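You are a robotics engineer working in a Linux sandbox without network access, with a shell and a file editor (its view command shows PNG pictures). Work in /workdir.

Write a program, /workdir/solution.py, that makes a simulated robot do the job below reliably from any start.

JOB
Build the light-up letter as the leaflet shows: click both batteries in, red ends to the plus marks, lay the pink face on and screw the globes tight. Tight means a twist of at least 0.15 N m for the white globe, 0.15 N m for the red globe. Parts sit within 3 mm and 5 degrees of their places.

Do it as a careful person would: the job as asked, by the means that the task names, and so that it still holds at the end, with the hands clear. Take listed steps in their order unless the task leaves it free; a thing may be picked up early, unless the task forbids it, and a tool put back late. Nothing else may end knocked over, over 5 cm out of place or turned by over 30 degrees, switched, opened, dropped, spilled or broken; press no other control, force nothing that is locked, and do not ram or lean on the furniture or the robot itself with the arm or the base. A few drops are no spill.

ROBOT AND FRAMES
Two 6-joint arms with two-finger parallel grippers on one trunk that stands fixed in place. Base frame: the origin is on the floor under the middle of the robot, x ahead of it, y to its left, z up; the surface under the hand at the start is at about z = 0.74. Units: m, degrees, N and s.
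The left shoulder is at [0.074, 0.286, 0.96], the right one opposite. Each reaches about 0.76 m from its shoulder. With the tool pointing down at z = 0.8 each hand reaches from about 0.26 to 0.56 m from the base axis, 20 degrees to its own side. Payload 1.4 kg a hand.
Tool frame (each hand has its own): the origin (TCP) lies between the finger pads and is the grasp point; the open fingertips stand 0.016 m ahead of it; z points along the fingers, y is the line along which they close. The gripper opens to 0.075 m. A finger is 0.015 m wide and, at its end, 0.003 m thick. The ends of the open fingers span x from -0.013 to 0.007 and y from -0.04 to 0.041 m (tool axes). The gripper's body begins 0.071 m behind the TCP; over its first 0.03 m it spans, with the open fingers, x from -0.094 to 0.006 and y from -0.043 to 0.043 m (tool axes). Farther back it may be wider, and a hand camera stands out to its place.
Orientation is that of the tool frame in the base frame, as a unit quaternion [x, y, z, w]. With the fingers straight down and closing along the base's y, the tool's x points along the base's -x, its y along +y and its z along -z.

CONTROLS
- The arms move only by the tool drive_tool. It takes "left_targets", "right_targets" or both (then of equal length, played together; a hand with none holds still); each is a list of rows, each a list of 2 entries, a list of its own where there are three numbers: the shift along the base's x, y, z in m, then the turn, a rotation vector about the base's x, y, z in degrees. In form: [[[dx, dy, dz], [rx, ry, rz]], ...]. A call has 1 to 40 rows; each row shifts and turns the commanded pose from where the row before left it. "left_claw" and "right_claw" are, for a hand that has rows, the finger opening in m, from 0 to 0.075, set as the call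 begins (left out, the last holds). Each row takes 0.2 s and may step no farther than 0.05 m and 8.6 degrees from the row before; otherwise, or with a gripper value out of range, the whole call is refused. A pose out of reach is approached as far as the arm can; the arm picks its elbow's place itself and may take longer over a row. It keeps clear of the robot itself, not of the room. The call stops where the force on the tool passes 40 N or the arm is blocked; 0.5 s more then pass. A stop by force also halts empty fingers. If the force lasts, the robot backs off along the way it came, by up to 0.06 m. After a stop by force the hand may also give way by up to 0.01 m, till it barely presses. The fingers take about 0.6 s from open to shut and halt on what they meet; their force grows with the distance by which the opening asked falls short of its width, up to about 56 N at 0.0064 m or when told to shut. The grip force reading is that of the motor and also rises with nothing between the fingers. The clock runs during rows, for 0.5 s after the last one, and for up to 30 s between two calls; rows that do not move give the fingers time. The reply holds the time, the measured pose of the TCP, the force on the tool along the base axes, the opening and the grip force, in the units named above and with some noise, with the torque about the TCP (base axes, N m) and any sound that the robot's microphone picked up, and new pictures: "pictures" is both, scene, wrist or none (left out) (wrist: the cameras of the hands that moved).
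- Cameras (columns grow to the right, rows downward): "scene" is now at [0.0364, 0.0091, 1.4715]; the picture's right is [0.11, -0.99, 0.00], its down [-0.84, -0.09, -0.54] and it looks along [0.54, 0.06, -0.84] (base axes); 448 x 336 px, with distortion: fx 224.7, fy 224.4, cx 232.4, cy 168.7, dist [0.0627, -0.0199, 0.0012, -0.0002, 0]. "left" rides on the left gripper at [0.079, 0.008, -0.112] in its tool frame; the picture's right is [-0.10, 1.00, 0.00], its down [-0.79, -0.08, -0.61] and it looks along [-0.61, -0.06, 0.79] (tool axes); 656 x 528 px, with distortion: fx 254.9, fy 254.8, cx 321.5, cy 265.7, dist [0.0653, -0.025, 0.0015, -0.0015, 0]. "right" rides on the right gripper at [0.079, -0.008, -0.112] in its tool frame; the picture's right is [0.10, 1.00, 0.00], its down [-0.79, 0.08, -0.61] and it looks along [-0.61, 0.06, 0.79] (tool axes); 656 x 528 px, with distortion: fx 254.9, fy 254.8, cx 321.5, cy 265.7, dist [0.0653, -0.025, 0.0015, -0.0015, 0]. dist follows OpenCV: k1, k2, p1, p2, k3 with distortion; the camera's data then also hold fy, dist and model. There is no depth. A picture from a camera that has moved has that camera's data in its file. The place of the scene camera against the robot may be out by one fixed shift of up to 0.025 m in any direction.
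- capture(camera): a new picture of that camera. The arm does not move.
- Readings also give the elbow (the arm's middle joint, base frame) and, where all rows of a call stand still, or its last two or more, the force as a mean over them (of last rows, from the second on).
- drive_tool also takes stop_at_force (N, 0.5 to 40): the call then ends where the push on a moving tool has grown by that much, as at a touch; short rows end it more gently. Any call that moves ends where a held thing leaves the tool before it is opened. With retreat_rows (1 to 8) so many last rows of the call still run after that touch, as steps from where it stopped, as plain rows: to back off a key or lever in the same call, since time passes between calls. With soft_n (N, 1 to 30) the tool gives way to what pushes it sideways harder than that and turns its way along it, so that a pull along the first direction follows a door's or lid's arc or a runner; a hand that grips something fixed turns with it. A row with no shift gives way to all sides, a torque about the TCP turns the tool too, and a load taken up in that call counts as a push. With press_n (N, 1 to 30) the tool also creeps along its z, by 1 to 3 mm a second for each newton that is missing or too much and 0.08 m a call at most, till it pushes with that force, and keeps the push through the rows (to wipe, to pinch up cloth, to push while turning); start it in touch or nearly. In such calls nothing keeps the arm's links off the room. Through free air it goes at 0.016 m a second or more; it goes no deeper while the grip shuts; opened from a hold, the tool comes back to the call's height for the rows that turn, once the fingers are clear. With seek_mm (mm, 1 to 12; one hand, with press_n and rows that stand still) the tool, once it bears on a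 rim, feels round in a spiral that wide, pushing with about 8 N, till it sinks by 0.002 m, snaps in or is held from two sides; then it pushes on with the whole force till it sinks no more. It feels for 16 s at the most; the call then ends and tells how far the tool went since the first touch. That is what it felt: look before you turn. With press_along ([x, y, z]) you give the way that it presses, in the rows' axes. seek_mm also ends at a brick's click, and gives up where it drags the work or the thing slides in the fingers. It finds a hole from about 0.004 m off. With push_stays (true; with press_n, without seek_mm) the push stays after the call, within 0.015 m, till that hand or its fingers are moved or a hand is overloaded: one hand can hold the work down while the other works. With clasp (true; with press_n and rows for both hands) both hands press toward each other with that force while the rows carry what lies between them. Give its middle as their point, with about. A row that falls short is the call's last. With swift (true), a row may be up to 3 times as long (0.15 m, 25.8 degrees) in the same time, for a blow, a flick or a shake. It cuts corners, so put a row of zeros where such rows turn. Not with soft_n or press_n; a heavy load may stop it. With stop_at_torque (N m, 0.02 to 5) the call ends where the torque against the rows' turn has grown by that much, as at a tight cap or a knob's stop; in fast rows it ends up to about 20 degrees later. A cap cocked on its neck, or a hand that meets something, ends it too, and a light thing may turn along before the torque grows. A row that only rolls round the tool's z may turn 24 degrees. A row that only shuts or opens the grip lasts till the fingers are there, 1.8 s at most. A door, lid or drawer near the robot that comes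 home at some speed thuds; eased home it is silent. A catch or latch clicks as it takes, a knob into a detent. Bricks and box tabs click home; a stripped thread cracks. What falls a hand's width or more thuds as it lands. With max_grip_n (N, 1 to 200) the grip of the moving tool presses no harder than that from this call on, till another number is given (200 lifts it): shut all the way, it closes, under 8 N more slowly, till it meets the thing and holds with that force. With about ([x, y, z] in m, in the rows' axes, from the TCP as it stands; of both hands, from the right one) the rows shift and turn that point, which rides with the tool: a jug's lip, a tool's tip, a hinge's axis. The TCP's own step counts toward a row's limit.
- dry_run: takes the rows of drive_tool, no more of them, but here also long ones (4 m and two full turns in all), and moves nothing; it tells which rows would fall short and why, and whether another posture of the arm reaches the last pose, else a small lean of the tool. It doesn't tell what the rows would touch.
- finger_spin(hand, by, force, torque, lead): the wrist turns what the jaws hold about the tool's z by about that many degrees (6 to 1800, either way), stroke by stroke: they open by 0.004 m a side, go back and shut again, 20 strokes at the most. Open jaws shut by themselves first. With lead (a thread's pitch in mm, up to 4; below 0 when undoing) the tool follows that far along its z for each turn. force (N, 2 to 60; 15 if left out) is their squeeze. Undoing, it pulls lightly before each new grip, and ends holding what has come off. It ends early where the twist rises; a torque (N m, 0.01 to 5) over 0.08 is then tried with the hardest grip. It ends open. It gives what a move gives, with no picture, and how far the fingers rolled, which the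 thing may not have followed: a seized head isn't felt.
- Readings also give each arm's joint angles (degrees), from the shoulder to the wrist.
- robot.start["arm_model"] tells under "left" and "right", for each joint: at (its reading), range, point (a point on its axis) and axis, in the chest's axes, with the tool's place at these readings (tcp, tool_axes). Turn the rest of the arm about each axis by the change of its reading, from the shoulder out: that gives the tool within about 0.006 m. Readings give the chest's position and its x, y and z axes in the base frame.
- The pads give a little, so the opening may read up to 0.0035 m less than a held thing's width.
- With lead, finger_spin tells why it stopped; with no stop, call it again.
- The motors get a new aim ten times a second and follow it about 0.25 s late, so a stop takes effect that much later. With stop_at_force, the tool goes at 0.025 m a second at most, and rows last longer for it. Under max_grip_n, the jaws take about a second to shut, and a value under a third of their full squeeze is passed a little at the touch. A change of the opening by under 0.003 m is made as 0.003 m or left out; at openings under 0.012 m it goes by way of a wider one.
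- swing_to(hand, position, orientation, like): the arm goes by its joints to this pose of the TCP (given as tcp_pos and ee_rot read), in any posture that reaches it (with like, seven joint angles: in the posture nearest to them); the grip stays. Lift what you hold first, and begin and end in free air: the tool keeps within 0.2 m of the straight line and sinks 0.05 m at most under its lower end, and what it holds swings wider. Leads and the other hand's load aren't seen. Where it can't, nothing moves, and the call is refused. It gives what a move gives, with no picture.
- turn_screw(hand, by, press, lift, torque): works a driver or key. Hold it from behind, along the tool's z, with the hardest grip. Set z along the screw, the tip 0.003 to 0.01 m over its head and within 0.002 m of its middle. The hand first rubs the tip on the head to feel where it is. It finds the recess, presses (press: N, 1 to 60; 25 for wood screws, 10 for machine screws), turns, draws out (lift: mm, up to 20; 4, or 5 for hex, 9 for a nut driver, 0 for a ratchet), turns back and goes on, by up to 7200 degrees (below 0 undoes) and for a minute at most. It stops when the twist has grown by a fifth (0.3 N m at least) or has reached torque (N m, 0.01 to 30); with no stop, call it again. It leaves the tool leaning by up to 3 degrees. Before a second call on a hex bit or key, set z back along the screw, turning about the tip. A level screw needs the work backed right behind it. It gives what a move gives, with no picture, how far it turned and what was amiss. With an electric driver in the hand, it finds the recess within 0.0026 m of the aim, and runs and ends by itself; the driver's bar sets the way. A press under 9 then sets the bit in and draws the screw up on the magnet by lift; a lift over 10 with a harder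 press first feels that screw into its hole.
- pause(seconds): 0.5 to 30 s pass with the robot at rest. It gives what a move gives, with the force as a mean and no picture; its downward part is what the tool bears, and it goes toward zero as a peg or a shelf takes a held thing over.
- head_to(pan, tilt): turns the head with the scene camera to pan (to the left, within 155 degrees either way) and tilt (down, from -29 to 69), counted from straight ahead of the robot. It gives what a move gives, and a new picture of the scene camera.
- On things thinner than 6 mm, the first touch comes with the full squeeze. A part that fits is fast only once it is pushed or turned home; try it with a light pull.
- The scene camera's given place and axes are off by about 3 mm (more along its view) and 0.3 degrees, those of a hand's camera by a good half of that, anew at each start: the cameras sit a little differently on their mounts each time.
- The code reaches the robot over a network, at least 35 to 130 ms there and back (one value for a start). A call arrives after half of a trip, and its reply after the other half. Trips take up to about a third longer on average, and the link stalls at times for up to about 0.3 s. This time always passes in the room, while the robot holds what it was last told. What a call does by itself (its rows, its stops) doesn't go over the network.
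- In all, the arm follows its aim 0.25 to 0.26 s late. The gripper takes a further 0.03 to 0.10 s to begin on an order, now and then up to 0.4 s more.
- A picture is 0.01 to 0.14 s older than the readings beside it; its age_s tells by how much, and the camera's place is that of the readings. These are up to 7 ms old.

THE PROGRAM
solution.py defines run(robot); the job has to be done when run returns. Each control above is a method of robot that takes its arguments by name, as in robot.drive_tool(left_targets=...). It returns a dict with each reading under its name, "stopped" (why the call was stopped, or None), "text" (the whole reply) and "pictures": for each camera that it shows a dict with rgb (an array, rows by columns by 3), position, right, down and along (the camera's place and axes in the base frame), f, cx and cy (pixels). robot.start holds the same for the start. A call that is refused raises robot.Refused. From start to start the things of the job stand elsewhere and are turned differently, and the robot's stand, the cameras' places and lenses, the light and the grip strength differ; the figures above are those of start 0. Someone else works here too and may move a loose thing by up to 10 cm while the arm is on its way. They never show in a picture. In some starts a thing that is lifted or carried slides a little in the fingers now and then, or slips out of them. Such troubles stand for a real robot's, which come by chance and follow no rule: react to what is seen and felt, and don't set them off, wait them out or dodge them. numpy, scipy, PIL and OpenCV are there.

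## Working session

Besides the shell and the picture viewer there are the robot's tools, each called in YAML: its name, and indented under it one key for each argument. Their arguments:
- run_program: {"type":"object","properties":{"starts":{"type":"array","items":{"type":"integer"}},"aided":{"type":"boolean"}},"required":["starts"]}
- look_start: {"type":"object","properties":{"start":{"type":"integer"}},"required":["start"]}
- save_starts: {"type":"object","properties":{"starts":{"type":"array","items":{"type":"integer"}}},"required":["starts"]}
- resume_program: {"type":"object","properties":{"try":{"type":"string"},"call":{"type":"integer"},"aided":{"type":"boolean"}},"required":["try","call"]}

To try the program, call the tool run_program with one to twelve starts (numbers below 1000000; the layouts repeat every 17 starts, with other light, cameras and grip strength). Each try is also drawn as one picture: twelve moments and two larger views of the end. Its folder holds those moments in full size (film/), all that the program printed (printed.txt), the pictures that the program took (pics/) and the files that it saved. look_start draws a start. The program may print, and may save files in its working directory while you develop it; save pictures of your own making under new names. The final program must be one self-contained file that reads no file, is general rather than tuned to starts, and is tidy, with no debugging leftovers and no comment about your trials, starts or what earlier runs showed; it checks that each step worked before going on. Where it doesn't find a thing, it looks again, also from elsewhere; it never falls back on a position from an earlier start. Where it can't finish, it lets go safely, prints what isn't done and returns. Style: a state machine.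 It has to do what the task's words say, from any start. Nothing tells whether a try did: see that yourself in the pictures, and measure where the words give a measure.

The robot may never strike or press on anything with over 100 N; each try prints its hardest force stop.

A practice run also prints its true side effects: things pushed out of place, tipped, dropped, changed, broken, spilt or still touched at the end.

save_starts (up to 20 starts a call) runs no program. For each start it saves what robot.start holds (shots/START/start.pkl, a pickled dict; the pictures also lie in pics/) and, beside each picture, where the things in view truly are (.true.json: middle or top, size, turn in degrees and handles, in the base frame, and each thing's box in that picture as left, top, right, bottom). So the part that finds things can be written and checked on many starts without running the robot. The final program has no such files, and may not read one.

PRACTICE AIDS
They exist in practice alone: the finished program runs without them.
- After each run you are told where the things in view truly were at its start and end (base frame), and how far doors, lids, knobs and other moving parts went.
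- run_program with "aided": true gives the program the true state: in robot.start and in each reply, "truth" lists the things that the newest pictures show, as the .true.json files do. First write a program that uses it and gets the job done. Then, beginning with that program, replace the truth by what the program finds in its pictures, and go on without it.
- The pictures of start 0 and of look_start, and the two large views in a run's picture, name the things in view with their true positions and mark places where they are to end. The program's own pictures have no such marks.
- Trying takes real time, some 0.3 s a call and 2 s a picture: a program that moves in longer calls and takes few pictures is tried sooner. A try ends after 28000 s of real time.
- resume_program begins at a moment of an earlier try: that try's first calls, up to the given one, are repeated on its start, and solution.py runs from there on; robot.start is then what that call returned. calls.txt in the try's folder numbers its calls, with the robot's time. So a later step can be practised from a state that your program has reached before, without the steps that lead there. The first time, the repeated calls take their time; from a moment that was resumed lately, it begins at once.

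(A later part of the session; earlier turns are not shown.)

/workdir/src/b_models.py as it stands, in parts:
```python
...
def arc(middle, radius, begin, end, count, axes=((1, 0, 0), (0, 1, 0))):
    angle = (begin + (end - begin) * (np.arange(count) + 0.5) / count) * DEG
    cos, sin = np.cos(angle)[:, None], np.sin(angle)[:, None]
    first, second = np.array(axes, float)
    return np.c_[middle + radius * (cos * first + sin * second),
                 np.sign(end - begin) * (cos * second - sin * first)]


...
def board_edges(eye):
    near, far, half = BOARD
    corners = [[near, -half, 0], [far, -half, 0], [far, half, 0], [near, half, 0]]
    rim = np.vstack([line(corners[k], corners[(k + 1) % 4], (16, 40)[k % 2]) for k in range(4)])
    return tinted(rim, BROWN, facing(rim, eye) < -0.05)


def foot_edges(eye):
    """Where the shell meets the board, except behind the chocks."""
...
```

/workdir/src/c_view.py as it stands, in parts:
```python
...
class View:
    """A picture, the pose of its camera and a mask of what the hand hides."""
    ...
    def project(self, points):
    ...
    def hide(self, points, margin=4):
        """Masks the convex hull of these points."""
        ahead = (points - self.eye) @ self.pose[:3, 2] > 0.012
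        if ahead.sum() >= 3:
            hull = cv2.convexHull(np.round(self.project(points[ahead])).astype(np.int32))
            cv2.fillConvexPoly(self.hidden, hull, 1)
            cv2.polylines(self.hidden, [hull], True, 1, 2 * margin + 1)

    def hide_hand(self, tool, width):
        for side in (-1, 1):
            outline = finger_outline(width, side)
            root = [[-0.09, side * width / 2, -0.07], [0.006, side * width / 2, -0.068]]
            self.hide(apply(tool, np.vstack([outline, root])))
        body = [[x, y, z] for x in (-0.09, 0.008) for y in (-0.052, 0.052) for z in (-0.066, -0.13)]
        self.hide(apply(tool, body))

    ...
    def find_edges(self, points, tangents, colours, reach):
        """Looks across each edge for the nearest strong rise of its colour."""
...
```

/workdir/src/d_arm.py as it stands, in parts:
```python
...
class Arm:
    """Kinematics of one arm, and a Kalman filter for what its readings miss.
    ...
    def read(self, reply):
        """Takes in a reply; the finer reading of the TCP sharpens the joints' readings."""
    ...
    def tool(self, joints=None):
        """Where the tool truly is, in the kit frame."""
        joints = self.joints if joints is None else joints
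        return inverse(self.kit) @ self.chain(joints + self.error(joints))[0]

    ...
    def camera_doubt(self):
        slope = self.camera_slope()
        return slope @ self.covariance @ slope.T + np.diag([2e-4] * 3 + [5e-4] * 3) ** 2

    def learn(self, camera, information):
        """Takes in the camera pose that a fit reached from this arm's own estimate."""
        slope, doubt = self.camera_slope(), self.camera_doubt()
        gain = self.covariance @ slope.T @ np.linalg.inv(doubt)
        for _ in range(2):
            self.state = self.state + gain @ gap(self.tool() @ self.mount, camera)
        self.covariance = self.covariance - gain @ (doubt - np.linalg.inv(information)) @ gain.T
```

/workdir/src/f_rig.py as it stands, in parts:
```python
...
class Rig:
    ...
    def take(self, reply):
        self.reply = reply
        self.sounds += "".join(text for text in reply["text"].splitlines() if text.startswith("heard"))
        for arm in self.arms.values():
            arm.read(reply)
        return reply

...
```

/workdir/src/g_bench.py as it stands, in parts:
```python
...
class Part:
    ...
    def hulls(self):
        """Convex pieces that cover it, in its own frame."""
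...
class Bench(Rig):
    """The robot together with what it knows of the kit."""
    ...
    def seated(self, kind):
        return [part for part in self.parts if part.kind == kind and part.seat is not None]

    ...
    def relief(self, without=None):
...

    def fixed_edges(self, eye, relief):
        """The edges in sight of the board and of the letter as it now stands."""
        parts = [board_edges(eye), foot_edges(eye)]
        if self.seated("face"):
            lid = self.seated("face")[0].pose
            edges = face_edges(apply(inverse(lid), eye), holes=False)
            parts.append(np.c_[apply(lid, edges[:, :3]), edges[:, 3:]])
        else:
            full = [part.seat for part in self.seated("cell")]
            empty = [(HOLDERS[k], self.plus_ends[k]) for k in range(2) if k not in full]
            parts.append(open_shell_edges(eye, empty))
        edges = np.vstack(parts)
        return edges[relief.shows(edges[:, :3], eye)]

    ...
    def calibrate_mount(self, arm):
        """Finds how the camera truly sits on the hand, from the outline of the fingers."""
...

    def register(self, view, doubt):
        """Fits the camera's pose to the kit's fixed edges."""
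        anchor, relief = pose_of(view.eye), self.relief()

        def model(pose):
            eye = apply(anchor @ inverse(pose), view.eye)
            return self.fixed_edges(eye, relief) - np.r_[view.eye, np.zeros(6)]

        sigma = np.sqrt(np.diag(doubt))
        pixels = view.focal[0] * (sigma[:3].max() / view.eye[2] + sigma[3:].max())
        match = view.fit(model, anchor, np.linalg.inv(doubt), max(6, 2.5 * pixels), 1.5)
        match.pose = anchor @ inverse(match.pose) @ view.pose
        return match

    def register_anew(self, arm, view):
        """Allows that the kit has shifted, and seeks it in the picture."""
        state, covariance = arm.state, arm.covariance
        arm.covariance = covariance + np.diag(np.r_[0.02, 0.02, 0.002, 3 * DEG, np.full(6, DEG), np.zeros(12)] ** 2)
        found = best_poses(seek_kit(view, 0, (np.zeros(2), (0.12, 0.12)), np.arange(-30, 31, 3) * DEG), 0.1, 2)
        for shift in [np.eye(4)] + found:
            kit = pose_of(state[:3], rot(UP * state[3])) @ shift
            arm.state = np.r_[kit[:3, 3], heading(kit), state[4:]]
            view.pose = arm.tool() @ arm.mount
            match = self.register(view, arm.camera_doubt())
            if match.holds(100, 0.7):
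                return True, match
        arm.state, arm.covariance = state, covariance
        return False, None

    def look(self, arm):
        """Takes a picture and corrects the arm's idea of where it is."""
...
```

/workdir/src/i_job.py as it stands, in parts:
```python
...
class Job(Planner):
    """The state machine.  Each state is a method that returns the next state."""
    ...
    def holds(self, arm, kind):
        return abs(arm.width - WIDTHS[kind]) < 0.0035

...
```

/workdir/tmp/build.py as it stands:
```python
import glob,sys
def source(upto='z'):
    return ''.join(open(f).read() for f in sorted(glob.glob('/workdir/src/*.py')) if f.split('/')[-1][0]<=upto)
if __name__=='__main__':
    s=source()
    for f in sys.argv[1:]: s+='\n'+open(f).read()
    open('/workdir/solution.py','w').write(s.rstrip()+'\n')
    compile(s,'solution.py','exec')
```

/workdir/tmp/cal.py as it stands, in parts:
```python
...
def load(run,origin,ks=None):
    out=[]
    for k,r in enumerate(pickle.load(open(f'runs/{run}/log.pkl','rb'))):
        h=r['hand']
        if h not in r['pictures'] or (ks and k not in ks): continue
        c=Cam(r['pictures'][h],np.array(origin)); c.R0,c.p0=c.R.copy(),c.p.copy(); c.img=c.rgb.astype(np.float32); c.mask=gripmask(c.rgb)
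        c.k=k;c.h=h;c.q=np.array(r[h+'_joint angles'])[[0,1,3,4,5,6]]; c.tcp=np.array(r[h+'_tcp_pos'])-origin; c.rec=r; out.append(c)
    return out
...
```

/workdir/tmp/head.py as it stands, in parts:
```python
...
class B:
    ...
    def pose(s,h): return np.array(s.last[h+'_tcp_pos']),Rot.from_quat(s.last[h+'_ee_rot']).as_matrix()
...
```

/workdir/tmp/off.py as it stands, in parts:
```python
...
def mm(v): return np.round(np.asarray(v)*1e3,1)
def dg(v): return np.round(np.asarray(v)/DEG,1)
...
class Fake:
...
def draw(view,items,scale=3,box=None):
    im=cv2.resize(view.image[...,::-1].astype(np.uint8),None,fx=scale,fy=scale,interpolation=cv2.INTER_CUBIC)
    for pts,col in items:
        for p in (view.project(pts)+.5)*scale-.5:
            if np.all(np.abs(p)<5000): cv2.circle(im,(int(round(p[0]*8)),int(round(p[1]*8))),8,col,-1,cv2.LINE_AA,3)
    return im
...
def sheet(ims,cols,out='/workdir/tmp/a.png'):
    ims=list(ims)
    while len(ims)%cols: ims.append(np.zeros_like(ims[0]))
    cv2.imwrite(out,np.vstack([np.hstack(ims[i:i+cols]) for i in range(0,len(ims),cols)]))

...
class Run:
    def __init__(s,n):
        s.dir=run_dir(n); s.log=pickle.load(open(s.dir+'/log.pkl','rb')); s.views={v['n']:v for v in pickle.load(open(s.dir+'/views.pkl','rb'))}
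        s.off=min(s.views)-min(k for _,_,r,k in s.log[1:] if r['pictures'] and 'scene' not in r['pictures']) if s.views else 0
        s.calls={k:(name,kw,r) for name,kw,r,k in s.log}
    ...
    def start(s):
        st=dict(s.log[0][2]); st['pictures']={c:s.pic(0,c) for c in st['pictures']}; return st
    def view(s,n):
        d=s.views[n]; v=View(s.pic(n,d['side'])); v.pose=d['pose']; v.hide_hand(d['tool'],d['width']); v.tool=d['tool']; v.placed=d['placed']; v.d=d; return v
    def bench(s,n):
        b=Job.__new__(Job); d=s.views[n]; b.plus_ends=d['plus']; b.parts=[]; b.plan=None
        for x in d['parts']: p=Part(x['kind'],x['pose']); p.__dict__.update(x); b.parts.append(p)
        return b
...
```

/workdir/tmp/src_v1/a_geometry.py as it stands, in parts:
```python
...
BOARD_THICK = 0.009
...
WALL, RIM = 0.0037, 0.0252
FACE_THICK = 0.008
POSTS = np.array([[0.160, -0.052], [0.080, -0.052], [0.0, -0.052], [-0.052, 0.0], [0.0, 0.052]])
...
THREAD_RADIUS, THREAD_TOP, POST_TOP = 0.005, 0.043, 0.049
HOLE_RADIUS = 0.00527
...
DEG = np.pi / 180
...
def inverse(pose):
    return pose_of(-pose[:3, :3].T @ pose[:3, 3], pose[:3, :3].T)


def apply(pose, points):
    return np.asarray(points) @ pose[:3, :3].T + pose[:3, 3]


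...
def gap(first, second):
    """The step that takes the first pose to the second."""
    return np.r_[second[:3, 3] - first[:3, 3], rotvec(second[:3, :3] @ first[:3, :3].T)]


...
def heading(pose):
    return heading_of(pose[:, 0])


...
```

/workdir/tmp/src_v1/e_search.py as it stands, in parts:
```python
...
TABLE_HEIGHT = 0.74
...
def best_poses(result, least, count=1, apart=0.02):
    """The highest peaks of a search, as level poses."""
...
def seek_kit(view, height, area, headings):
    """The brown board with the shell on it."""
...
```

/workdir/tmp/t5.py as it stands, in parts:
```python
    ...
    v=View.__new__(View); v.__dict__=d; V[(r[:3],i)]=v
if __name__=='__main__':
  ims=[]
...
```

```bash
cd /workdir/tmp; cat > t30.py <<'EOF'
from off import *
for name in sys.argv[1:]:
    R=Run(name); print('####',name)
    for n,d in R.views.items():
        v=R.view(n); b=R.bench(n)
        for p in b.parts:
            if p.in_hand is not None:
                for h in p.hulls(): v.hide(apply(d['tool']@p.in_hand,h),5)
        m0=b.register(v,np.diag([2e-4]*3+[5e-4]*3)**2)
        m1=b.register(v,np.diag([3e-3]*3+[1.0*DEG]*3)**2)
        tcp=d['tool'][:3,3]; sh=apply(m1.pose@inverse(v.pose),tcp)-tcp
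        if m0.share<.85 or m1.inliers>m0.inliers*1.08: print(n,d['side'],'face' if b.seated('face') else '',d['placed'],'in %d %.2f -> %d %.2f'%(m0.inliers,m0.share,m1.inliers,m1.share),'tcp',mm(tcp),'shift',mm(sh),dg(gap(v.pose,m1.pose)[3:]))
EOF
python3 t30.py 30_7 30_10 30_28 30_2 30_3 29_1
```

```text
#### 30_7
101 left  True in 30 0.79 -> 24 0.63 tcp [ 28.  -52.6  78.1] shift [ 1.4 -2.2 -1.4] [ 0.  -0.1  0.1]
106 left face False in 15 0.83 -> 18 1.00 tcp [  66.4 -235.1   53.5] shift [-0.5 -0.2 -0.6] [ 0.   0.1 -0.1]
134 right face True in 182 0.81 -> 193 0.85 tcp [  0.3 -54.1  78.6] shift [ 0.1  1.1 -1.3] [0.3 0.  0.1]
142 right face True in 185 0.82 -> 183 0.81 tcp [ -1.3 -55.1  80. ] shift [ 0.1  0.6 -0.8] [0.2 0.  0. ]
150 left face True in 46 0.79 -> 58 1.00 tcp [  67.8 -165.   125.6] shift [-1.   1.4  1.1] [ 0.2 -0.   0.4]
152 left face True in 36 0.92 -> 39 1.00 tcp [  66.  -164.5   53. ] shift [-0.4  0.2 -0.2] [-0.1 -0.   0.1]
186 right face True in 159 0.84 -> 160 0.85 tcp [ 76.9 -54.6  78.6] shift [ 0.5  0.6 -0.4] [-0.2  0.1  0.1]
198 right face True in 74 0.82 -> 77 0.86 tcp [ 137.  -200.1   53.8] shift [0.6 0.6 0.2] [-0.3  0.1 -0.3]
204 right face True in 110 0.81 -> 131 0.98 tcp [-48.2  -4.  125.5] shift [ 0.8  1.8 -1.3] [-0.1  0.2  0. ]
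208 right face False in 87 0.63 -> 126 0.94 tcp [-52.2  -2.2  83.2] shift [ 0.4  2.2 -1.9] [-0.1  0.2  0.2]
210 right face False in 65 0.47 -> 124 0.93 tcp [-51.9  -1.7  81.6] shift [ 0.8  1.8 -2. ] [-0.1  0.2  0.1]
214 right face False in 63 0.46 -> 129 0.95 tcp [-52.5  -2.1  84.2] shift [ 0.9  1.7 -2. ] [-0.1  0.2  0.1]
218 right face True in 93 0.72 -> 124 0.96 tcp [-51.8  -2.5 120.9] shift [ 0.8  1.7 -1.6] [-0.1  0.2  0.1]
222 right face False in 92 0.69 -> 126 0.95 tcp [-52.1  -1.1  85.3] shift [ 0.5  2.  -1.6] [-0.1  0.1  0.1]
226 right face False in 56 0.42 -> 124 0.94 tcp [-52.4  -1.   85. ] shift [ 1.1  1.6 -1.9] [-0.1  0.2 -0. ]
229 right face False in 90 0.65 -> 125 0.93 tcp [-52.3  -2.1  82.6] shift [ 0.8  1.7 -1.5] [-0.   0.2  0.1]
233 right face True in 94 0.72 -> 126 0.98 tcp [-52.3  -2.1 120.2] shift [ 0.6  1.6 -1.4] [-0.1  0.2 -0. ]
237 right face True in 83 0.61 -> 125 0.95 tcp [-51.1  -0.7  86.3] shift [ 0.5  0.9 -1.2] [-0.2  0.2 -0. ]
248 right face True in 76 0.62 -> 113 0.99 tcp [-66.8 -16.6 120.7] shift [ 1.5  1.5 -1.9] [-0.3 -0.  -0.3]
#### 30_10
77 left face True in 57 0.80 -> 53 0.76 tcp [  66.1 -165.1   55.3] shift [-0.7 -0.2 -3.6] [-0.6  0.3 -0.1]
83 left face True in 58 0.83 -> 70 1.00 tcp [160.6 -55.4  99.6] shift [-0.6  0.1  0.9] [-0.  -0.2 -0.2]
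#### 30_28
63 left  True in 34 0.92 -> 37 0.97 tcp [ 25.2 -52.   91.1] shift [-0.4  0.3  0.4] [ 0.1 -0.1  0.1]
77 right face True in 137 0.83 -> 147 0.88 tcp [  66.3 -166.1   53.2] shift [ 0.3  0.5 -0.5] [ 0.1 -0.1  0.1]
105 right face True in 132 0.80 -> 140 0.84 tcp [ -0.7 -53.1  81. ] shift [ 0.5  0.5 -1.3] [ 0.  -0.1  0. ]
140 right face True in 166 0.89 -> 185 0.96 tcp [ 80.1 -52.7 125.4] shift [-0.4 -0.3 -0.6] [ 0.3 -0.1  0. ]
165 right face True in 74 0.86 -> 81 0.95 tcp [-53.5  -2.4  82. ] shift [ 0.1 -0.  -1.1] [-0.1 -0.2  0.2]
#### 30_2
17 left  True in 254 0.84 -> 268 0.88 tcp [ -37.  -219.4   94.3] shift [-0.2  0.4 -0.9] [ 0.1 -0.3 -0.2]
89 left face True in 70 0.82 -> 74 0.87 tcp [155.  -55.4  95.2] shift [-0.8 -0.1  0.2] [-0.  -0.3 -0.1]
91 left face True in 71 0.84 -> 71 0.84 tcp [158.8 -51.2  80.6] shift [ 0.1  0.  -0. ] [ 0.  -0.1  0. ]
125 left face True in 154 0.88 -> 171 0.99 tcp [ -4.   51.4 121.4] shift [-0.1 -1.  -1.2] [ 0.1 -0.3  0.2]
155 right face True in 86 0.84 -> 87 0.85 tcp [  66.2 -306.9   53.6] shift [0.1 0.1 0.2] [-0.1 -0.  -0. ]
164 right face True in 103 0.86 -> 115 0.94 tcp [-53.4  -2.7  78.5] shift [ 0.1  0.3 -1.2] [ 0.1 -0.2  0.2]
#### 30_3
55 left  True in 121 0.80 -> 122 0.81 tcp [ 24.2 202.8  37.1] shift [ 0.1 -0.3 -0. ] [ 0. -0. -0.]
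75 right face True in 46 0.82 -> 30 0.51 tcp [ 136.2 -269.8   52.3] shift [-2.   2.9  0.7] [-0.6  0.1  1.3]
93 right face True in 95 0.83 -> 97 0.86 tcp [  66.6 -235.5   53.3] shift [0.3 0.6 0.1] [-0.2 -0.  -0.1]
101 right face True in 123 0.83 -> 137 0.92 tcp [ -1.6 -53.7  79.6] shift [ 0.4  0.3 -1. ] [ 0.  -0.1  0.2]
119 right face True in 127 0.86 -> 139 0.95 tcp [-0.6 50.4 78.8] shift [-0.1 -0.  -0.9] [-0.  -0.2  0.1]
#### 29_1
16 right  True in 263 0.80 -> 261 0.79 tcp [ -41.2 -163.3   92.6] shift [ 0.3  0.1 -0.1] [-0.  -0.   0.1]
18 right  True in 160 0.74 -> 152 0.70 tcp [ -38.4 -165.5   33.5] shift [-0.2 -0.9  0.2] [0.1 0.  0. ]
41 right  True in 246 0.83 -> 257 0.87 tcp [ -36.6 -219.8   91.5] shift [-0.   0.4  0.1] [-0.1 -0.  -0. ]
43 right  True in 142 0.69 -> 139 0.67 tcp [ -36.2 -220.6   35.3] shift [-0.6 -0.5  0. ] [ 0.1  0.  -0.1]
63 left  True in 110 0.81 -> 106 0.79 tcp [ 22.6 203.1  36.5] shift [-0.6  0.3 -0. ] [-0.  -0.1 -0.1]
69 left  True in 22 0.85 -> 25 0.96 tcp [ 21.1 -48.2  85.8] shift [ 1.  -0.2 -0.1] [ 0.   0.1 -0.2]
78 left  True in 28 0.74 -> 25 0.64 tcp [ 23.9 -53.8  78.5] shift [ 1.3 -4.2 -1.6] [-0.1 -0.3 -0.4]
81 right face True in 39 0.80 -> 38 0.78 tcp [ 137.5 -269.5   97.9] shift [-0.5  0.2  0.2] [-0.  -0.1  0.1]
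83 right face True in 35 0.74 -> 38 0.79 tcp [ 136.3 -268.6   55.4] shift [-0.6  0.7  0.2] [-0.1 -0.1  0.2]
89 right face True in 81 0.72 -> 91 0.81 tcp [158.4 -55.6  98.2] shift [-0.5 -1.1  0.8] [-0.1  0.1 -0. ]
93 right face True in 94 0.82 -> 94 0.82 tcp [158.1 -55.5  83.8] shift [-0.1 -0.4  0.3] [-0.   0.1  0.1]
155 right face True in 96 0.69 -> 113 0.80 tcp [158.  -51.9  85. ] shift [ 1.9  2.4 -1.7] [-0.   0.5 -0.3]
158 right face True in 120 0.75 -> 152 0.95 tcp [  68.6 -233.6  121.1] shift [0.9 1.3 0.8] [-0.4  0.2 -0.2]
160 right face True in 68 0.61 -> 100 0.93 tcp [  66.5 -235.6   56.2] shift [1.4 1.2 0.6] [-0.4  0.3 -0.3]
166 right face True in 126 0.82 -> 132 0.89 tcp [  1.1 -54.2 119.6] shift [0.7 0.5 0.1] [-0.2  0.2  0. ]
170 right face True in 100 0.81 -> 109 0.89 tcp [ -0.8 -53.   77.7] shift [ 0.6  0.5 -0.3] [-0.2  0.2  0.1]
211 right face True in 82 0.75 -> 99 0.92 tcp [  67.7 -167.1   56.2] shift [ 0.9  0.7 -0.7] [-0.2 -0.1 -0.5]
213 right face True in 93 0.89 -> 101 0.96 tcp [  64.9 -164.9   51.6] shift [-1.3  0.   0.5] [-0.4 -0.1 -0.6]
221 right face True in 125 0.82 -> 125 0.82 tcp [-1.3 50.3 80.8] shift [ 0.5  0.5 -0.8] [ 0.   0.2 -0.2]
264 left face True in 93 0.64 -> 141 0.99 tcp [ -8.4  55.8 126. ] shift [-2.3  2.2 -0.1] [-0.5 -0.5 -0.1]
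282 left face True in 92 0.69 -> 95 0.71 tcp [ 3.3 49.1 87.9] shift [0.1 0.4 0.4] [-0.2  0.   0.1]
285 right face True in 75 0.77 -> 87 0.91 tcp [ 134.8 -199.4  119.5] shift [ 1.1  1.1 -0. ] [-0.3  0.3 -0.3]
288 right face True in 57 0.77 -> 63 0.85 tcp [ 135.9 -200.5   53.5] shift [ 1.3  1.3 -0.2] [-0.2  0.2 -0.4]
294 right face True in 121 0.73 -> 135 0.82 tcp [ 74.6 -55.3 110.2] shift [-0.6  0.5 -0.5] [-0.  -0.  -0.5]
298 right face True in 114 0.78 -> 122 0.87 tcp [ 78.4 -54.1  79.1] shift [-0.9  1.1 -1. ] [ 0.  -0.2 -0.7]
344 right face True in 141 0.71 -> 164 0.83 tcp [ 82.1 -49.6  89.7] shift [0.6 0.1 0.1] [-0.4  0.2 -0.3]
347 right face True in 82 0.84 -> 93 0.94 tcp [  68.6 -299.8  123.6] shift [0.5 0.8 1.2] [-0.2  0.4 -0.3]
351 right face True in 44 0.80 -> 48 0.87 tcp [  68.4 -303.5   57.7] shift [-0.1  0.8  0.7] [-0.2  0.1  0.1]
360 right face True in 77 0.80 -> 92 0.97 tcp [-51.7  -4.  120.1] shift [ 0.5  2.2 -1.3] [-0.2  0.  -0.6]
364 right face True in 48 0.62 -> 72 0.91 tcp [-52.9  -2.6  74.9] shift [ 0.6  1.3 -0.5] [-0.2  0.3 -0.5]
```

```bash
cd /workdir/tmp; cat > t31.py <<'EOF'
from off import *
R=Run(sys.argv[1]); ims=[]
for n in map(int,sys.argv[2:]):
    v=R.view(n); b=R.bench(n); d=v.d
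    for p in b.parts:
        if p.in_hand is not None:
            for h in p.hulls(): v.hide(apply(d['tool']@p.in_hand,h),5)
    v.pose=b.register(v,np.diag([3e-3]*3+[1.0*DEG]*3)**2).pose
    e=b.fixed_edges(v.eye,b.relief())
    hits,normal,found,seen=v.find_edges(e[:,:3],e[:,3:6],e[:,6:],4)
    d=np.abs(((hits-v.project(e[:,:3]))*normal).sum(1)); ok=found&(d<1)
    holes=np.vstack([arc([x, y, RIM+FACE_THICK], HOLE_RADIUS, 360, 0, 12)[:,:3] for x,y in POSTS]+[arc([x, y, THREAD_TOP], THREAD_RADIUS, 360, 0, 12)[:,:3] for x,y in POSTS])
    ims.append(draw(v,[(e[ok,:3],(0,255,0)),(e[seen&~ok,:3],(255,0,0)),(holes,(0,255,255))],3)[::-1,::-1][500:1400,200:1800])
sheet(ims,1)
EOF
python3 t31.py 30_7 134 186
```

```text
(no output)
```

View /workdir/tmp/a.png

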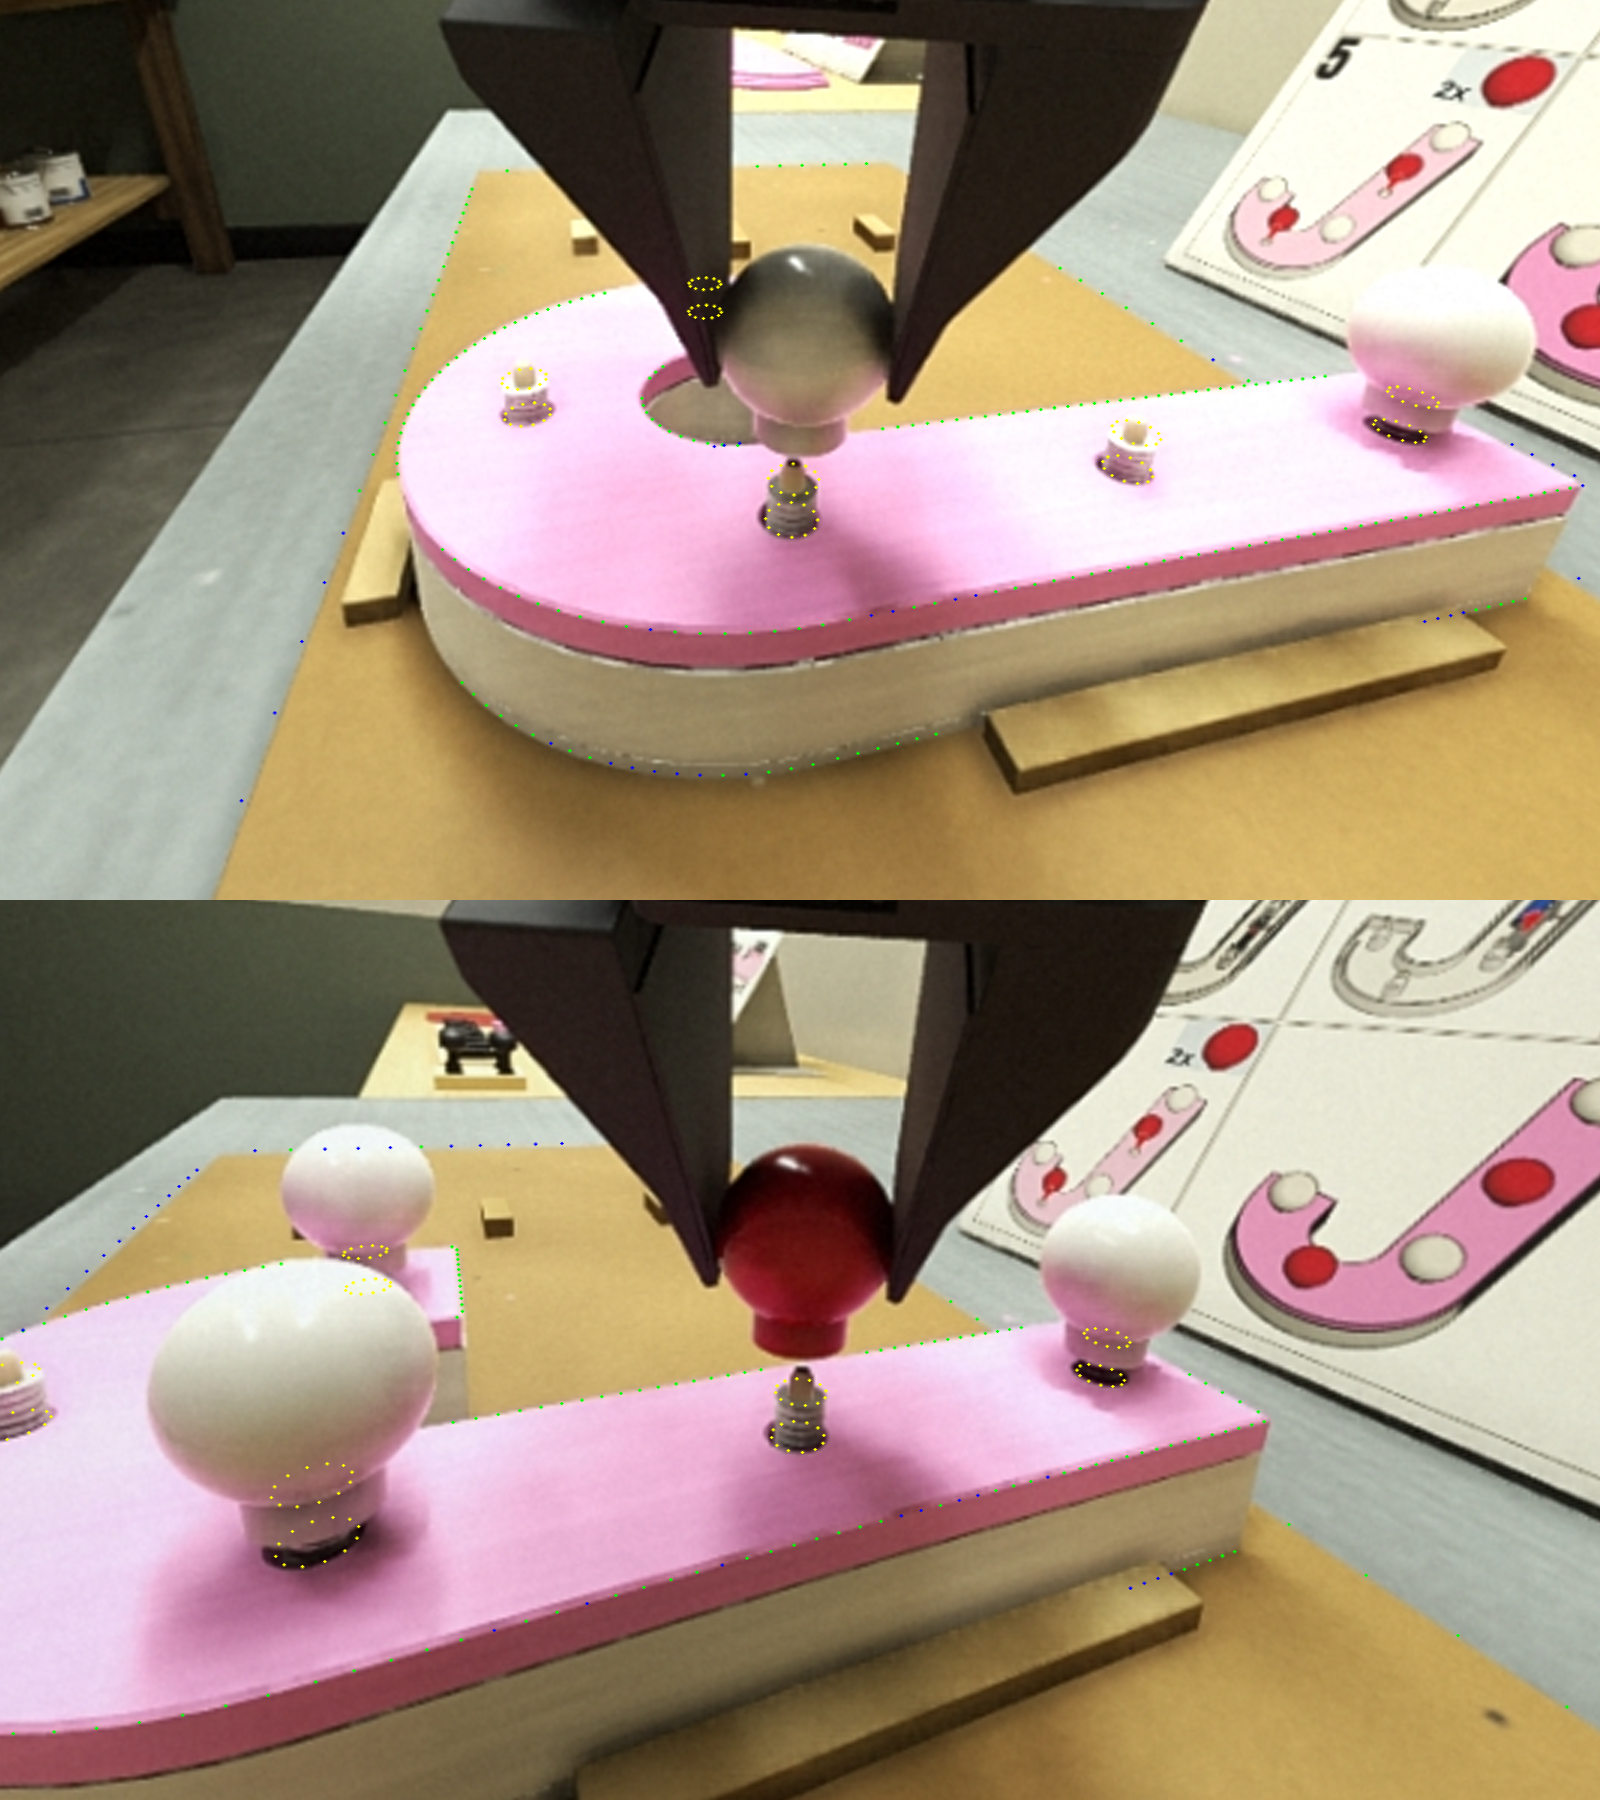

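```bash
cd /workdir; cp -r src tmp/src_v2; python3 - <<'EOF'
import re
p='src/g_bench.py'; s=open(p).read()
s=s.replace('''    def fixed_edges(self, eye, relief):
        """The edges in sight of the board and of the letter as it now stands."""
        parts = [board_edges(eye), foot_edges(eye)]
''','''    def fixed_edges(self, eye, relief, board):
        """The edges in sight of the letter as it now stands, with or without those of the board."""
        parts = [foot_edges(eye)] + [board_edges(eye)] * board
''')
s=s.replace('''    def register(self, view, doubt):''','''    def register(self, view, doubt, board=True):''')
s=s.replace("return self.fixed_edges(eye, relief) -","return self.fixed_edges(eye, relief, board) -")
s=s.replace('''        match = self.register(view, arm.camera_doubt())
        view.placed = match.holds(20, 0.6)
        if not view.placed and not arm.load:
''','''        arm.loosen(0.001, 0.3 * DEG)                          # the shell has play in its chocks
        match = self.register(view, arm.camera_doubt(), board=False)
        if not match.holds(70, 0.8):
            match = self.register(view, arm.camera_doubt())
        view.placed = match.holds(20, 0.6)
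        if not view.placed and not arm.load:
''')
open(p,'w').write(s)
p='src/d_arm.py'; s=open(p).read()
s=s.replace('''    def learn(self, camera''','''    def loosen(self, shift, turn):
        """Allows that the kit has moved by about so much."""
        self.covariance = self.covariance + np.diag(np.r_[shift, shift, shift / 2, turn, np.zeros(18)] ** 2)

    def learn(self, camera''')
open(p,'w').write(s)
EOF
cd tmp; cat > replay.py <<'EOF'
from off import *
def replay(name,verbose=True,hook=None):
    R=Run(name); st=R.start(); b=Job(Fake(st)); out=[]
    scene=View(st['pictures']['scene'])
    kit=best_poses(seek_kit(scene,TABLE_HEIGHT+BOARD_THICK,(np.array([.42,0]),(.25,.35)),np.arange(-40,41,4)*DEG),0)[0]
    for arm in b.arms.values(): b.calibrate_mount(arm); arm.state[:4]=np.r_[kit[:3,3],heading(kit)]
    regs=[]
    old=Bench.register
    def reg(s,view,doubt,board=True):
        m=old(s,view,doubt,board); regs.append('%s%d/%.2f'%('B' if board else 'L',m.inliers,m.share)); return m
    b.register=lambda *a,**k: reg(b,*a,**k)
    for name_,kw,r,n in R.log[1:]:
        b.take(r)
        if n in R.views:
            d=R.views[n]; arm=b.arms[d['side']]; o=R.bench(n); b.parts,b.plus_ends=o.parts,o.plus_ends
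            for a in b.arms.values(): a.load=None
            arm.load=next((p for p in b.parts if p.in_hand is not None),None)
            def pic(arm):
                v=View(R.pic(n,arm.side)); v.pose=arm.tool()@arm.mount; v.hide_hand(arm.tool(),arm.width); return v
            b.picture=pic; before=arm.tool(); regs.clear(); v=b.look(arm)
            line='%d %s %s %s %s tcp %s inn %s vs old %s'%(n,d['side'],arm.load.kind if arm.load else '-',v.placed,regs,mm(arm.tool()[:3,3]),mm(gap(before,arm.tool())[:3]),mm(gap(d['tool'],arm.tool())[:3]))
            if verbose: print(line)
            if hook: hook(b,arm,v,n,d)
    return out
if __name__=='__main__':
    for name in sys.argv[1:]: replay(name)
EOF
time python3 replay.py 30_7
```

```text
3 left - True ['L326/0.99'] tcp [-16.5 156.5 195.8] inn [ 3.7 -5.6  5. ] vs old [ 2.3  0.3 -0.9]
5 left - True ['L330/0.94'] tcp [ 31.1  33.2 131.5] inn [-2.5  2.8  0.4] vs old [ 0.3 -0.1 -0.6]
7 left - True ['L286/0.98'] tcp [ 41.7  50.3 110.5] inn [0.2 0.2 0.3] vs old [ 0.4  0.2 -0.4]
10 right - True ['L219/0.88'] tcp [ -61.5 -209.2  190.7] inn [  3.2 -11.7   0.9] vs old [-1.3  0.9 -3. ]
12 right - True ['L373/0.99'] tcp [  5.7 -64.3 130.4] inn [ 3.  -3.8  2.2] vs old [ 0.  0. -0.]
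14 right - True ['L331/0.98'] tcp [ 28.4 -63.  112.2] inn [ 1.3  0.3 -0.1] vs old [ 0.3  0.  -0. ]
17 left - True ['L258/0.87'] tcp [ -37.5 -216.5   95.3] inn [0.7 0.8 0.3] vs old [-0.1 -0.5  2.1]
20 left - True ['L185/0.85'] tcp [ -36.9 -221.4   38.8] inn [-0.2 -0.2 -0.4] vs old [ 0.1 -1.3  2.1]
26 left cell True ['L125/0.99'] tcp [117.7 -54.4  97.6] inn [-0.2 -2.   0.1] vs old [-0.1  0.3  0.3]
30 left cell True ['L119/0.94'] tcp [115.3 -49.4  49.8] inn [0.4 2.1 0.1] vs old [-0.   0.2 -0.1]
33 left cell True ['L131/0.98'] tcp [117.  -52.3  48.6] inn [-0.1 -1.1  0. ] vs old [-0.   0.1 -0.3]
38 left - True ['L122/0.98'] tcp [115.9 -51.6  52.5] inn [ 0.5 -0.2  0. ] vs old [0.1 0.1 0. ]
45 left - True ['L106/0.91'] tcp [130.4 -51.6  55.2] inn [-0.1 -1.1  0.4] vs old [-0.1  0.1 -0. ]
48 left - True ['L267/0.97'] tcp [ -33.8 -163.4   92.2] inn [ 0.9  1.4 -0.1] vs old [-0.1  0.   0.6]
51 left - True ['L186/0.96'] tcp [ -35.2 -166.8   36.2] inn [-0.6 -0.6 -0.6] vs old [-0.2 -0.3  0.6]
57 left cell True ['L188/0.97'] tcp [ 37.  -55.6  90.4] inn [-0.3 -0.6 -0.3] vs old [ 0.1  0.  -0.1]
59 left cell True ['L147/0.97'] tcp [ 38.3 -51.   51.3] inn [0.3 1.2 0.1] vs old [ 0.1  0.1 -0.1]
64 left - True ['L152/0.96'] tcp [ 39.1 -52.5  51.5] inn [-0.1 -0.4 -0.2] vs old [ 0.4  0.1 -0. ]
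73 left - True ['L159/0.96'] tcp [ 56.3 -52.4  59.2] inn [ 0.7  0.7 -0.1] vs old [ 0.6  0.2 -0. ]
81 left - True ['L160/0.96'] tcp [ 55.3 -53.7  60.1] inn [-0.3 -0.8  0.1] vs old [ 0.4  0.  -0.1]
84 left - True ['L204/1.00'] tcp [ 27.8 198.8  90.7] inn [ 0.6 -2.   0.9] vs old [ 0.4 -0.4 -0.4]
86 left - True ['L128/0.96'] tcp [ 27.  202.8  38. ] inn [0.3 0.1 0.2] vs old [ 0.5 -0.4 -0.4]
92 left face True ['L6/0.75', 'B32/0.91'] tcp [ 29.7 -51.   93.2] inn [ 0.2  1.4 -0.1] vs old [ 0.2 -0.3  0.3]
96 left face True ['L11/0.92', 'B30/0.91'] tcp [ 26.8 -52.4  72.5] inn [-0.5 -0.4 -0.4] vs old [ 0.1 -0.4  0.2]
101 left - True ['L7/0.44', 'B29/0.76'] tcp [ 28.8 -53.8  77.9] inn [ 0.7 -0.6 -0.4] vs old [ 0.8 -1.2 -0.2]
104 left - True ['L6/0.55', 'B36/0.90'] tcp [  71.1 -232.   101. ] inn [ 1.5  2.9 -0.9] vs old [ 1.   0.1 -0.2]
106 left - False ['L0/0.00', 'B17/1.00', 'B18/1.00', 'B7/0.08', 'B13/0.10'] tcp [  67.6 -235.2   53.3] inn [0. 0. 0.] vs old [ 1.2 -0.1 -0.2]
112 left white True ['L57/1.00', 'B84/1.00'] tcp [162.7 -57.2 101.7] inn [-0.3 -2.7  1. ] vs old [ 0.8 -0.1 -0.2]
114 left white True ['L52/0.87', 'B76/0.87'] tcp [160.8 -50.8  82.9] inn [0.3 0.7 0.1] vs old [ 0.9  0.  -0.2]
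122 right - True ['L69/0.96', 'B104/0.95'] tcp [ 136.5 -272.2  128.6] inn [1.5 1.2 1.4] vs old [ 0.5 -0.1 -0. ]
124 right - True ['L55/0.92', 'B85/0.90'] tcp [ 137.9 -270.5   56.6] inn [1.2 0.8 1.2] vs old [0.9 0.1 0.1]
130 right white True ['L181/0.87'] tcp [ -0.5 -57.8 124.4] inn [ 0.6 -1.8 -2. ] vs old [ 0.5  0.  -0.2]
134 right white True ['L146/0.81'] tcp [  0.7 -53.8  78.1] inn [ 0.   0.2 -1.2] vs old [ 0.4  0.3 -0.5]
138 right white True ['L181/0.87'] tcp [ -0.4 -55.2 119.6] inn [-0.7 -0.6 -0.8] vs old [ 0.2  0.3 -0.6]
142 right white True ['L147/0.81'] tcp [ -1.1 -54.6  79.4] inn [ 0.4  0.4 -0.3] vs old [ 0.2  0.6 -0.6]
150 left - True ['L28/1.00', 'B58/1.00'] tcp [  68.1 -162.9  126.2] inn [ 0.1  3.6 -0.3] vs old [0.3 2.2 0.6]
152 left - True ['L22/1.00', 'B39/1.00'] tcp [  66.2 -164.1   52.9] inn [-0.7 -0.2 -0.5] vs old [ 0.2  0.4 -0.1]
158 left white True ['L116/1.00'] tcp [  0.1  48.  122.2] inn [ 0.1 -1.5 -0.3] vs old [ 0.3 -0.3 -0.3]
162 left white True ['L132/1.00'] tcp [ 2.9 53.7 83.1] inn [0.3 1.5 0. ] vs old [ 0.3  0.1 -0.3]
166 left white True ['L130/1.00'] tcp [ 3.  52.  83.3] inn [-0.1 -0.2 -0.1] vs old [ 0.2  0.1 -0.2]
174 right - True ['L92/0.92'] tcp [  64.7 -308.7  125.9] inn [-0.7  1.7  0.3] vs old [1.4 0.5 0.1]
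176 right - True ['L88/0.96'] tcp [  67.1 -307.2   54.6] inn [-0.4  0.2  0.3] vs old [0.4 0.3 0.4]
182 right red True ['L126/0.95'] tcp [ 83.3 -56.1 126.9] inn [ 1.8 -1.4  1. ] vs old [ 0.8  0.4 -0.2]
186 right red True ['L152/0.96'] tcp [ 77.4 -53.9  78.1] inn [0.2 1.2 0.2] vs old [ 0.5  0.6 -0.5]
193 right - True ['L82/0.98'] tcp [ 68.9 -59.3 119. ] inn [-0.5 -2.  -0.9] vs old [ 0.6  0.3 -0.4]
195 right - True ['L81/0.96'] tcp [ 138.9 -194.3  127.4] inn [0.5 2.9 1.3] vs old [ 1.3  0.9 -0.3]
198 right - True ['L49/0.86', 'B78/0.87'] tcp [ 138.8 -199.2   53.4] inn [1.6 0.2 0.8] vs old [ 1.7  0.9 -0.4]
204 right red True ['L91/0.98'] tcp [-47.2  -2.4 124.4] inn [ 0.7 -1.7 -2.2] vs old [ 1.   1.6 -1. ]
208 right red True ['L93/0.98'] tcp [-51.6  -0.1  81.3] inn [-0.7  0.4 -1.1] vs old [ 0.6  2.2 -1.8]
210 right red True ['L92/0.98'] tcp [-50.9   0.1  79.5] inn [ 0.3 -0.4 -0.3] vs old [ 0.9  1.8 -2.1]
214 right red True ['L95/0.99'] tcp [-51.4  -0.4  82.1] inn [-0.  -0.1 -0.1] vs old [ 1.1  1.7 -2.1]
218 right red True ['L85/0.98'] tcp [-50.8  -0.7 119.2] inn [-0.5 -0.2 -0.5] vs old [ 1.   1.8 -1.8]
222 right red True ['L92/1.00'] tcp [-51.4   0.9  83.6] inn [-0.3  0.2 -0. ] vs old [ 0.7  2.  -1.7]
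226 right red True ['L92/0.99'] tcp [-51.2   0.6  83. ] inn [ 0.4 -0.4 -0.3] vs old [ 1.2  1.6 -2. ]
229 right red True ['L93/0.98'] tcp [-51.3  -0.2  80.9] inn [-0.3  0.2  0.3] vs old [ 1.   1.8 -1.7]
233 right red True ['L86/0.98'] tcp [-51.5  -0.4 118.6] inn [-0.5 -0.4 -0.7] vs old [ 0.8  1.7 -1.6]
237 right red True ['L92/0.99'] tcp [-50.5   0.2  84.9] inn [ 0.2 -0.1 -0.1] vs old [ 0.6  0.9 -1.4]
241 right red True ['L93/0.99'] tcp [-52.4  -0.7  84. ] inn [-0.4  0.  -0. ] vs old [ 0.5  0.5 -0.8]
248 right - True ['L77/0.97'] tcp [-65.1 -16.  118.5] inn [ 0.9 -1.1 -0.9] vs old [ 1.7  0.6 -2.2]
real	0m3.771s
user	0m3.861s
sys	0m0.092s
```

```bash
cd /workdir/tmp; cat > t32.py <<'EOF'
from replay import *
for name,calls in (('30_10',(91,92,93,95,101)),('30_7',(186,188,190,244,245))):
    R=Run(name); a=Arm(R.start(),'left'); print(dg(a.limits).tolist())
    for n in calls:
        r=R.calls[n][2]; print(n,r['left_joint angles'],r['right_joint angles'],r['left_tcp_pos'],r['right_tcp_pos'])
EOF
python3 t32.py; sed -n 95,117p ../runs/030_start10/trace.txt | cut -c1-180; sed -n 225,300p ../runs/030_start7/trace.txt | grep -E "==|!!"
```

```text
[[-148.0, 173.0], [-88.0, 118.0], [20.0, 175.0], [-88.0, 88.0], [2.0, 178.0], [-118.0, 118.0]]
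91 [33.3, 59.3, 0.0, 49.2, 54.0, 95.5, 18.2] [-19.2, 3.8, 0.0, 101.7, 65.7, 87.6, -20.0] [0.5052, 0.0101, 0.832] [0.327, -0.4015, 0.9712]
92 [33.4, 59.9, 0.0, 51.7, 51.0, 95.6, 18.1] [-19.2, 3.8, 0.0, 101.7, 65.7, 87.6, -20.0] [0.5044, 0.0106, 0.8156] [0.327, -0.4014, 0.9712]
93 [31.2, 70.2, 0.0, 30.9, 71.9, 70.9, -66.8] [-19.2, 3.8, 0.0, 101.7, 65.7, 87.5, -20.0] [0.5074, 0.0098, 0.8163] [0.327, -0.4014, 0.9711]
95 [31.3, 70.5, 0.0, 30.5, 71.9, 70.9, -66.7] [-19.2, 3.8, 0.0, 101.7, 65.7, 87.5, -20.0] [0.5078, 0.0094, 0.8152] [0.327, -0.4015, 0.9711]
101 [31.3, 71.1, 0.0, 28.9, 72.9, 71.0, -66.7] [-19.2, 3.8, 0.0, 101.7, 65.7, 87.5, -20.0] [0.5085, 0.0087, 0.8179] [0.3269, -0.4014, 0.971]
[[-148.0, 173.0], [-88.0, 118.0], [20.0, 175.0], [-88.0, 88.0], [2.0, 178.0], [-118.0, 118.0]]
186 [-19.2, 4.7, 0.0, 101.1, 66.7, 86.2, -20.0] [39.6, 60.5, 0.0, 51.4, 28.5, 76.5, -15.0] [0.3271, 0.3971, 0.9698] [0.5189, 0.1154, 0.843]
188 [-19.2, 4.7, 0.0, 101.1, 66.7, 86.2, -20.0] [46.4, 71.2, 0.0, 32.6, 44.2, 113.9, 39.0] [0.3271, 0.3972, 0.9699] [0.5172, 0.1196, 0.8259]
190 [-19.2, 4.7, 0.0, 101.1, 66.7, 86.2, -20.0] [46.5, 71.5, 0.0, 31.7, 44.7, 114.2, 39.1] [0.3272, 0.3972, 0.9699] [0.5176, 0.1204, 0.8278]
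244 [-19.3, 4.7, 0.0, 101.0, 66.8, 86.2, -19.9] [59.3, 70.4, 0.0, 29.6, 62.3, 115.4, 61.8] [0.3269, 0.3976, 0.9705] [0.3839, 0.175, 0.8298]
245 [-19.3, 4.7, 0.0, 101.0, 66.8, 86.2, -19.9] [59.3, 70.4, 0.0, 29.7, 62.6, 115.3, 61.8] [0.3269, 0.3976, 0.9705] [0.3833, 0.1736, 0.8287]
     fit face  187 0.91 by [0.3 0.6 -1.5] [-0.0 -0.2 -0.1] at [0.7 0.5 26.5] [-0.0 -0.2 -0.2] true [1.0 0.0 26.0] yaw 0.0 tilt 0
== choose 71 t=135.4 
== approach 71 t=135.4 white0 left lean 20 b -49 cost 1.0
   look 74 in 96 0.97 [0.7 0.9 -0.2] [0.1 -0.0 0.1]
     fit white  52 0.87 by [-0.1 0.2 0.0] [0.0 0.0 0.0] at [66.9 -165.1 21.0]  true [67.5 -165.0 21.0] yaw -90.0 tilt 0
     fit white  3 0.08 by [1.3 4.2 -0.1] [0.0 0.0 0.0] at [-94.7 -307.8 20.9]  true [67.5 -235.0 21.0] yaw -90.0 tilt 0
== pick 74 t=140.2 
    settle 76 (2) err [0.4 -0.4 1.7] [-0.2 -0.2 0.1]  F [0.1 0.5 0.3] Mz 0.04 w 55.4 g 0
   look 77 in 57 0.80 [-0.2 -0.2 -0.2] [-0.0 0.0 -0.1]
     fit white  56 0.93 by [0.1 0.1 0.1] [0.0 0.0 0.0] at [67.0 -165.0 21.1]  true [67.5 -165.0 21.0] yaw -90.0 tilt 0
    stroke 78 (1) err [0.5 -0.5 2.2] [-0.3 -0.1 0.0]  F [ 4.8 -6.4 -0.8] Mz 0.04 w 55.4 g 0
    work_fingers 79 (1) tcp [66.4 -164.7 25.2] b -49  F [-2.82  3.    0.93] Mz -0.01 w 32.4 g 51
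    stroke 80 (1) err [-0.1 0.4 -1.9] [0.2 0.2 -0.1] load [66.7 -164.7 39.1] F [-0.5  0.4 -1. ] Mz 0.0 w 32.4 g 51
== carry 80 t=152.1 
   look 83 in 58 0.83 [0.3 -1.1 0.6] [-0.2 -0.2 -0.0]
     fit white held 27 0.87 by [-0.2 0.1 -0.2] [0.0 0.0 0.0] at [161.0 -55.5 95.2]  true [161.5 -56.0 96.0] yaw -54.0 tilt 1
    settle 86 (3) err [-1.7 2.0 -6.1] [0.4 0.5 -0.1] load [158.3 -49.9 71.4] F [ 2.  -1.6 -0.1] Mz 0.0 w 32.4 g 51
   look 87 in 54 0.87 [0.6 0.5 0.1] [0.1 -0.1 0.0]
     fit white held 29 0.94 by [-0.1 0.0 0.0] [0.0 0.0 0.0] at [158.9 -49.3 71.6]  true [159.5 -50.0 72.0] yaw -53.0 tilt 1
    settle 90 (3) err [-0.8 0.9 -2.9] [0.3 0.3 0.1] load [159.2 -51.1 74.6] F [-9.6  5.1 -0.2] Mz 0.02 w 32.4 g 51
   look 91 in 59 0.95 [0.1 -0.4 0.3] [-0.0 -0.1 -0.1]
     fit white held 29 0.94 by [-0.0 0.0 0.0] [0.0 0.0 0.0] at [159.9 -52.1 76.5]  true [160.5 -53.0 77.0] yaw -53.0 tilt 0
== start_thread 91 t=172.9 
== recover 190 t=359.3 
== choose 193 t=363.3 
== approach 193 t=363.3 red3 right lean 30 b 28 cost 2.0
== pick 195 t=366.4 
== carry 201 t=378.2 
== start_thread 214 t=404.0 
!!  Setback('the globe did not meet the thread')
== recover 215 t=406.1 
== carry 216 t=408.1 
== start_thread 229 t=432.3 
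!!  Setback('the globe did not meet the thread')
== recover 230 t=434.2 
== carry 231 t=436.2 
== start_thread 241 t=454.7 
== recover 245 t=463.3 
== choose 248 t=467.3 
== finish 248 t=467.3 
```

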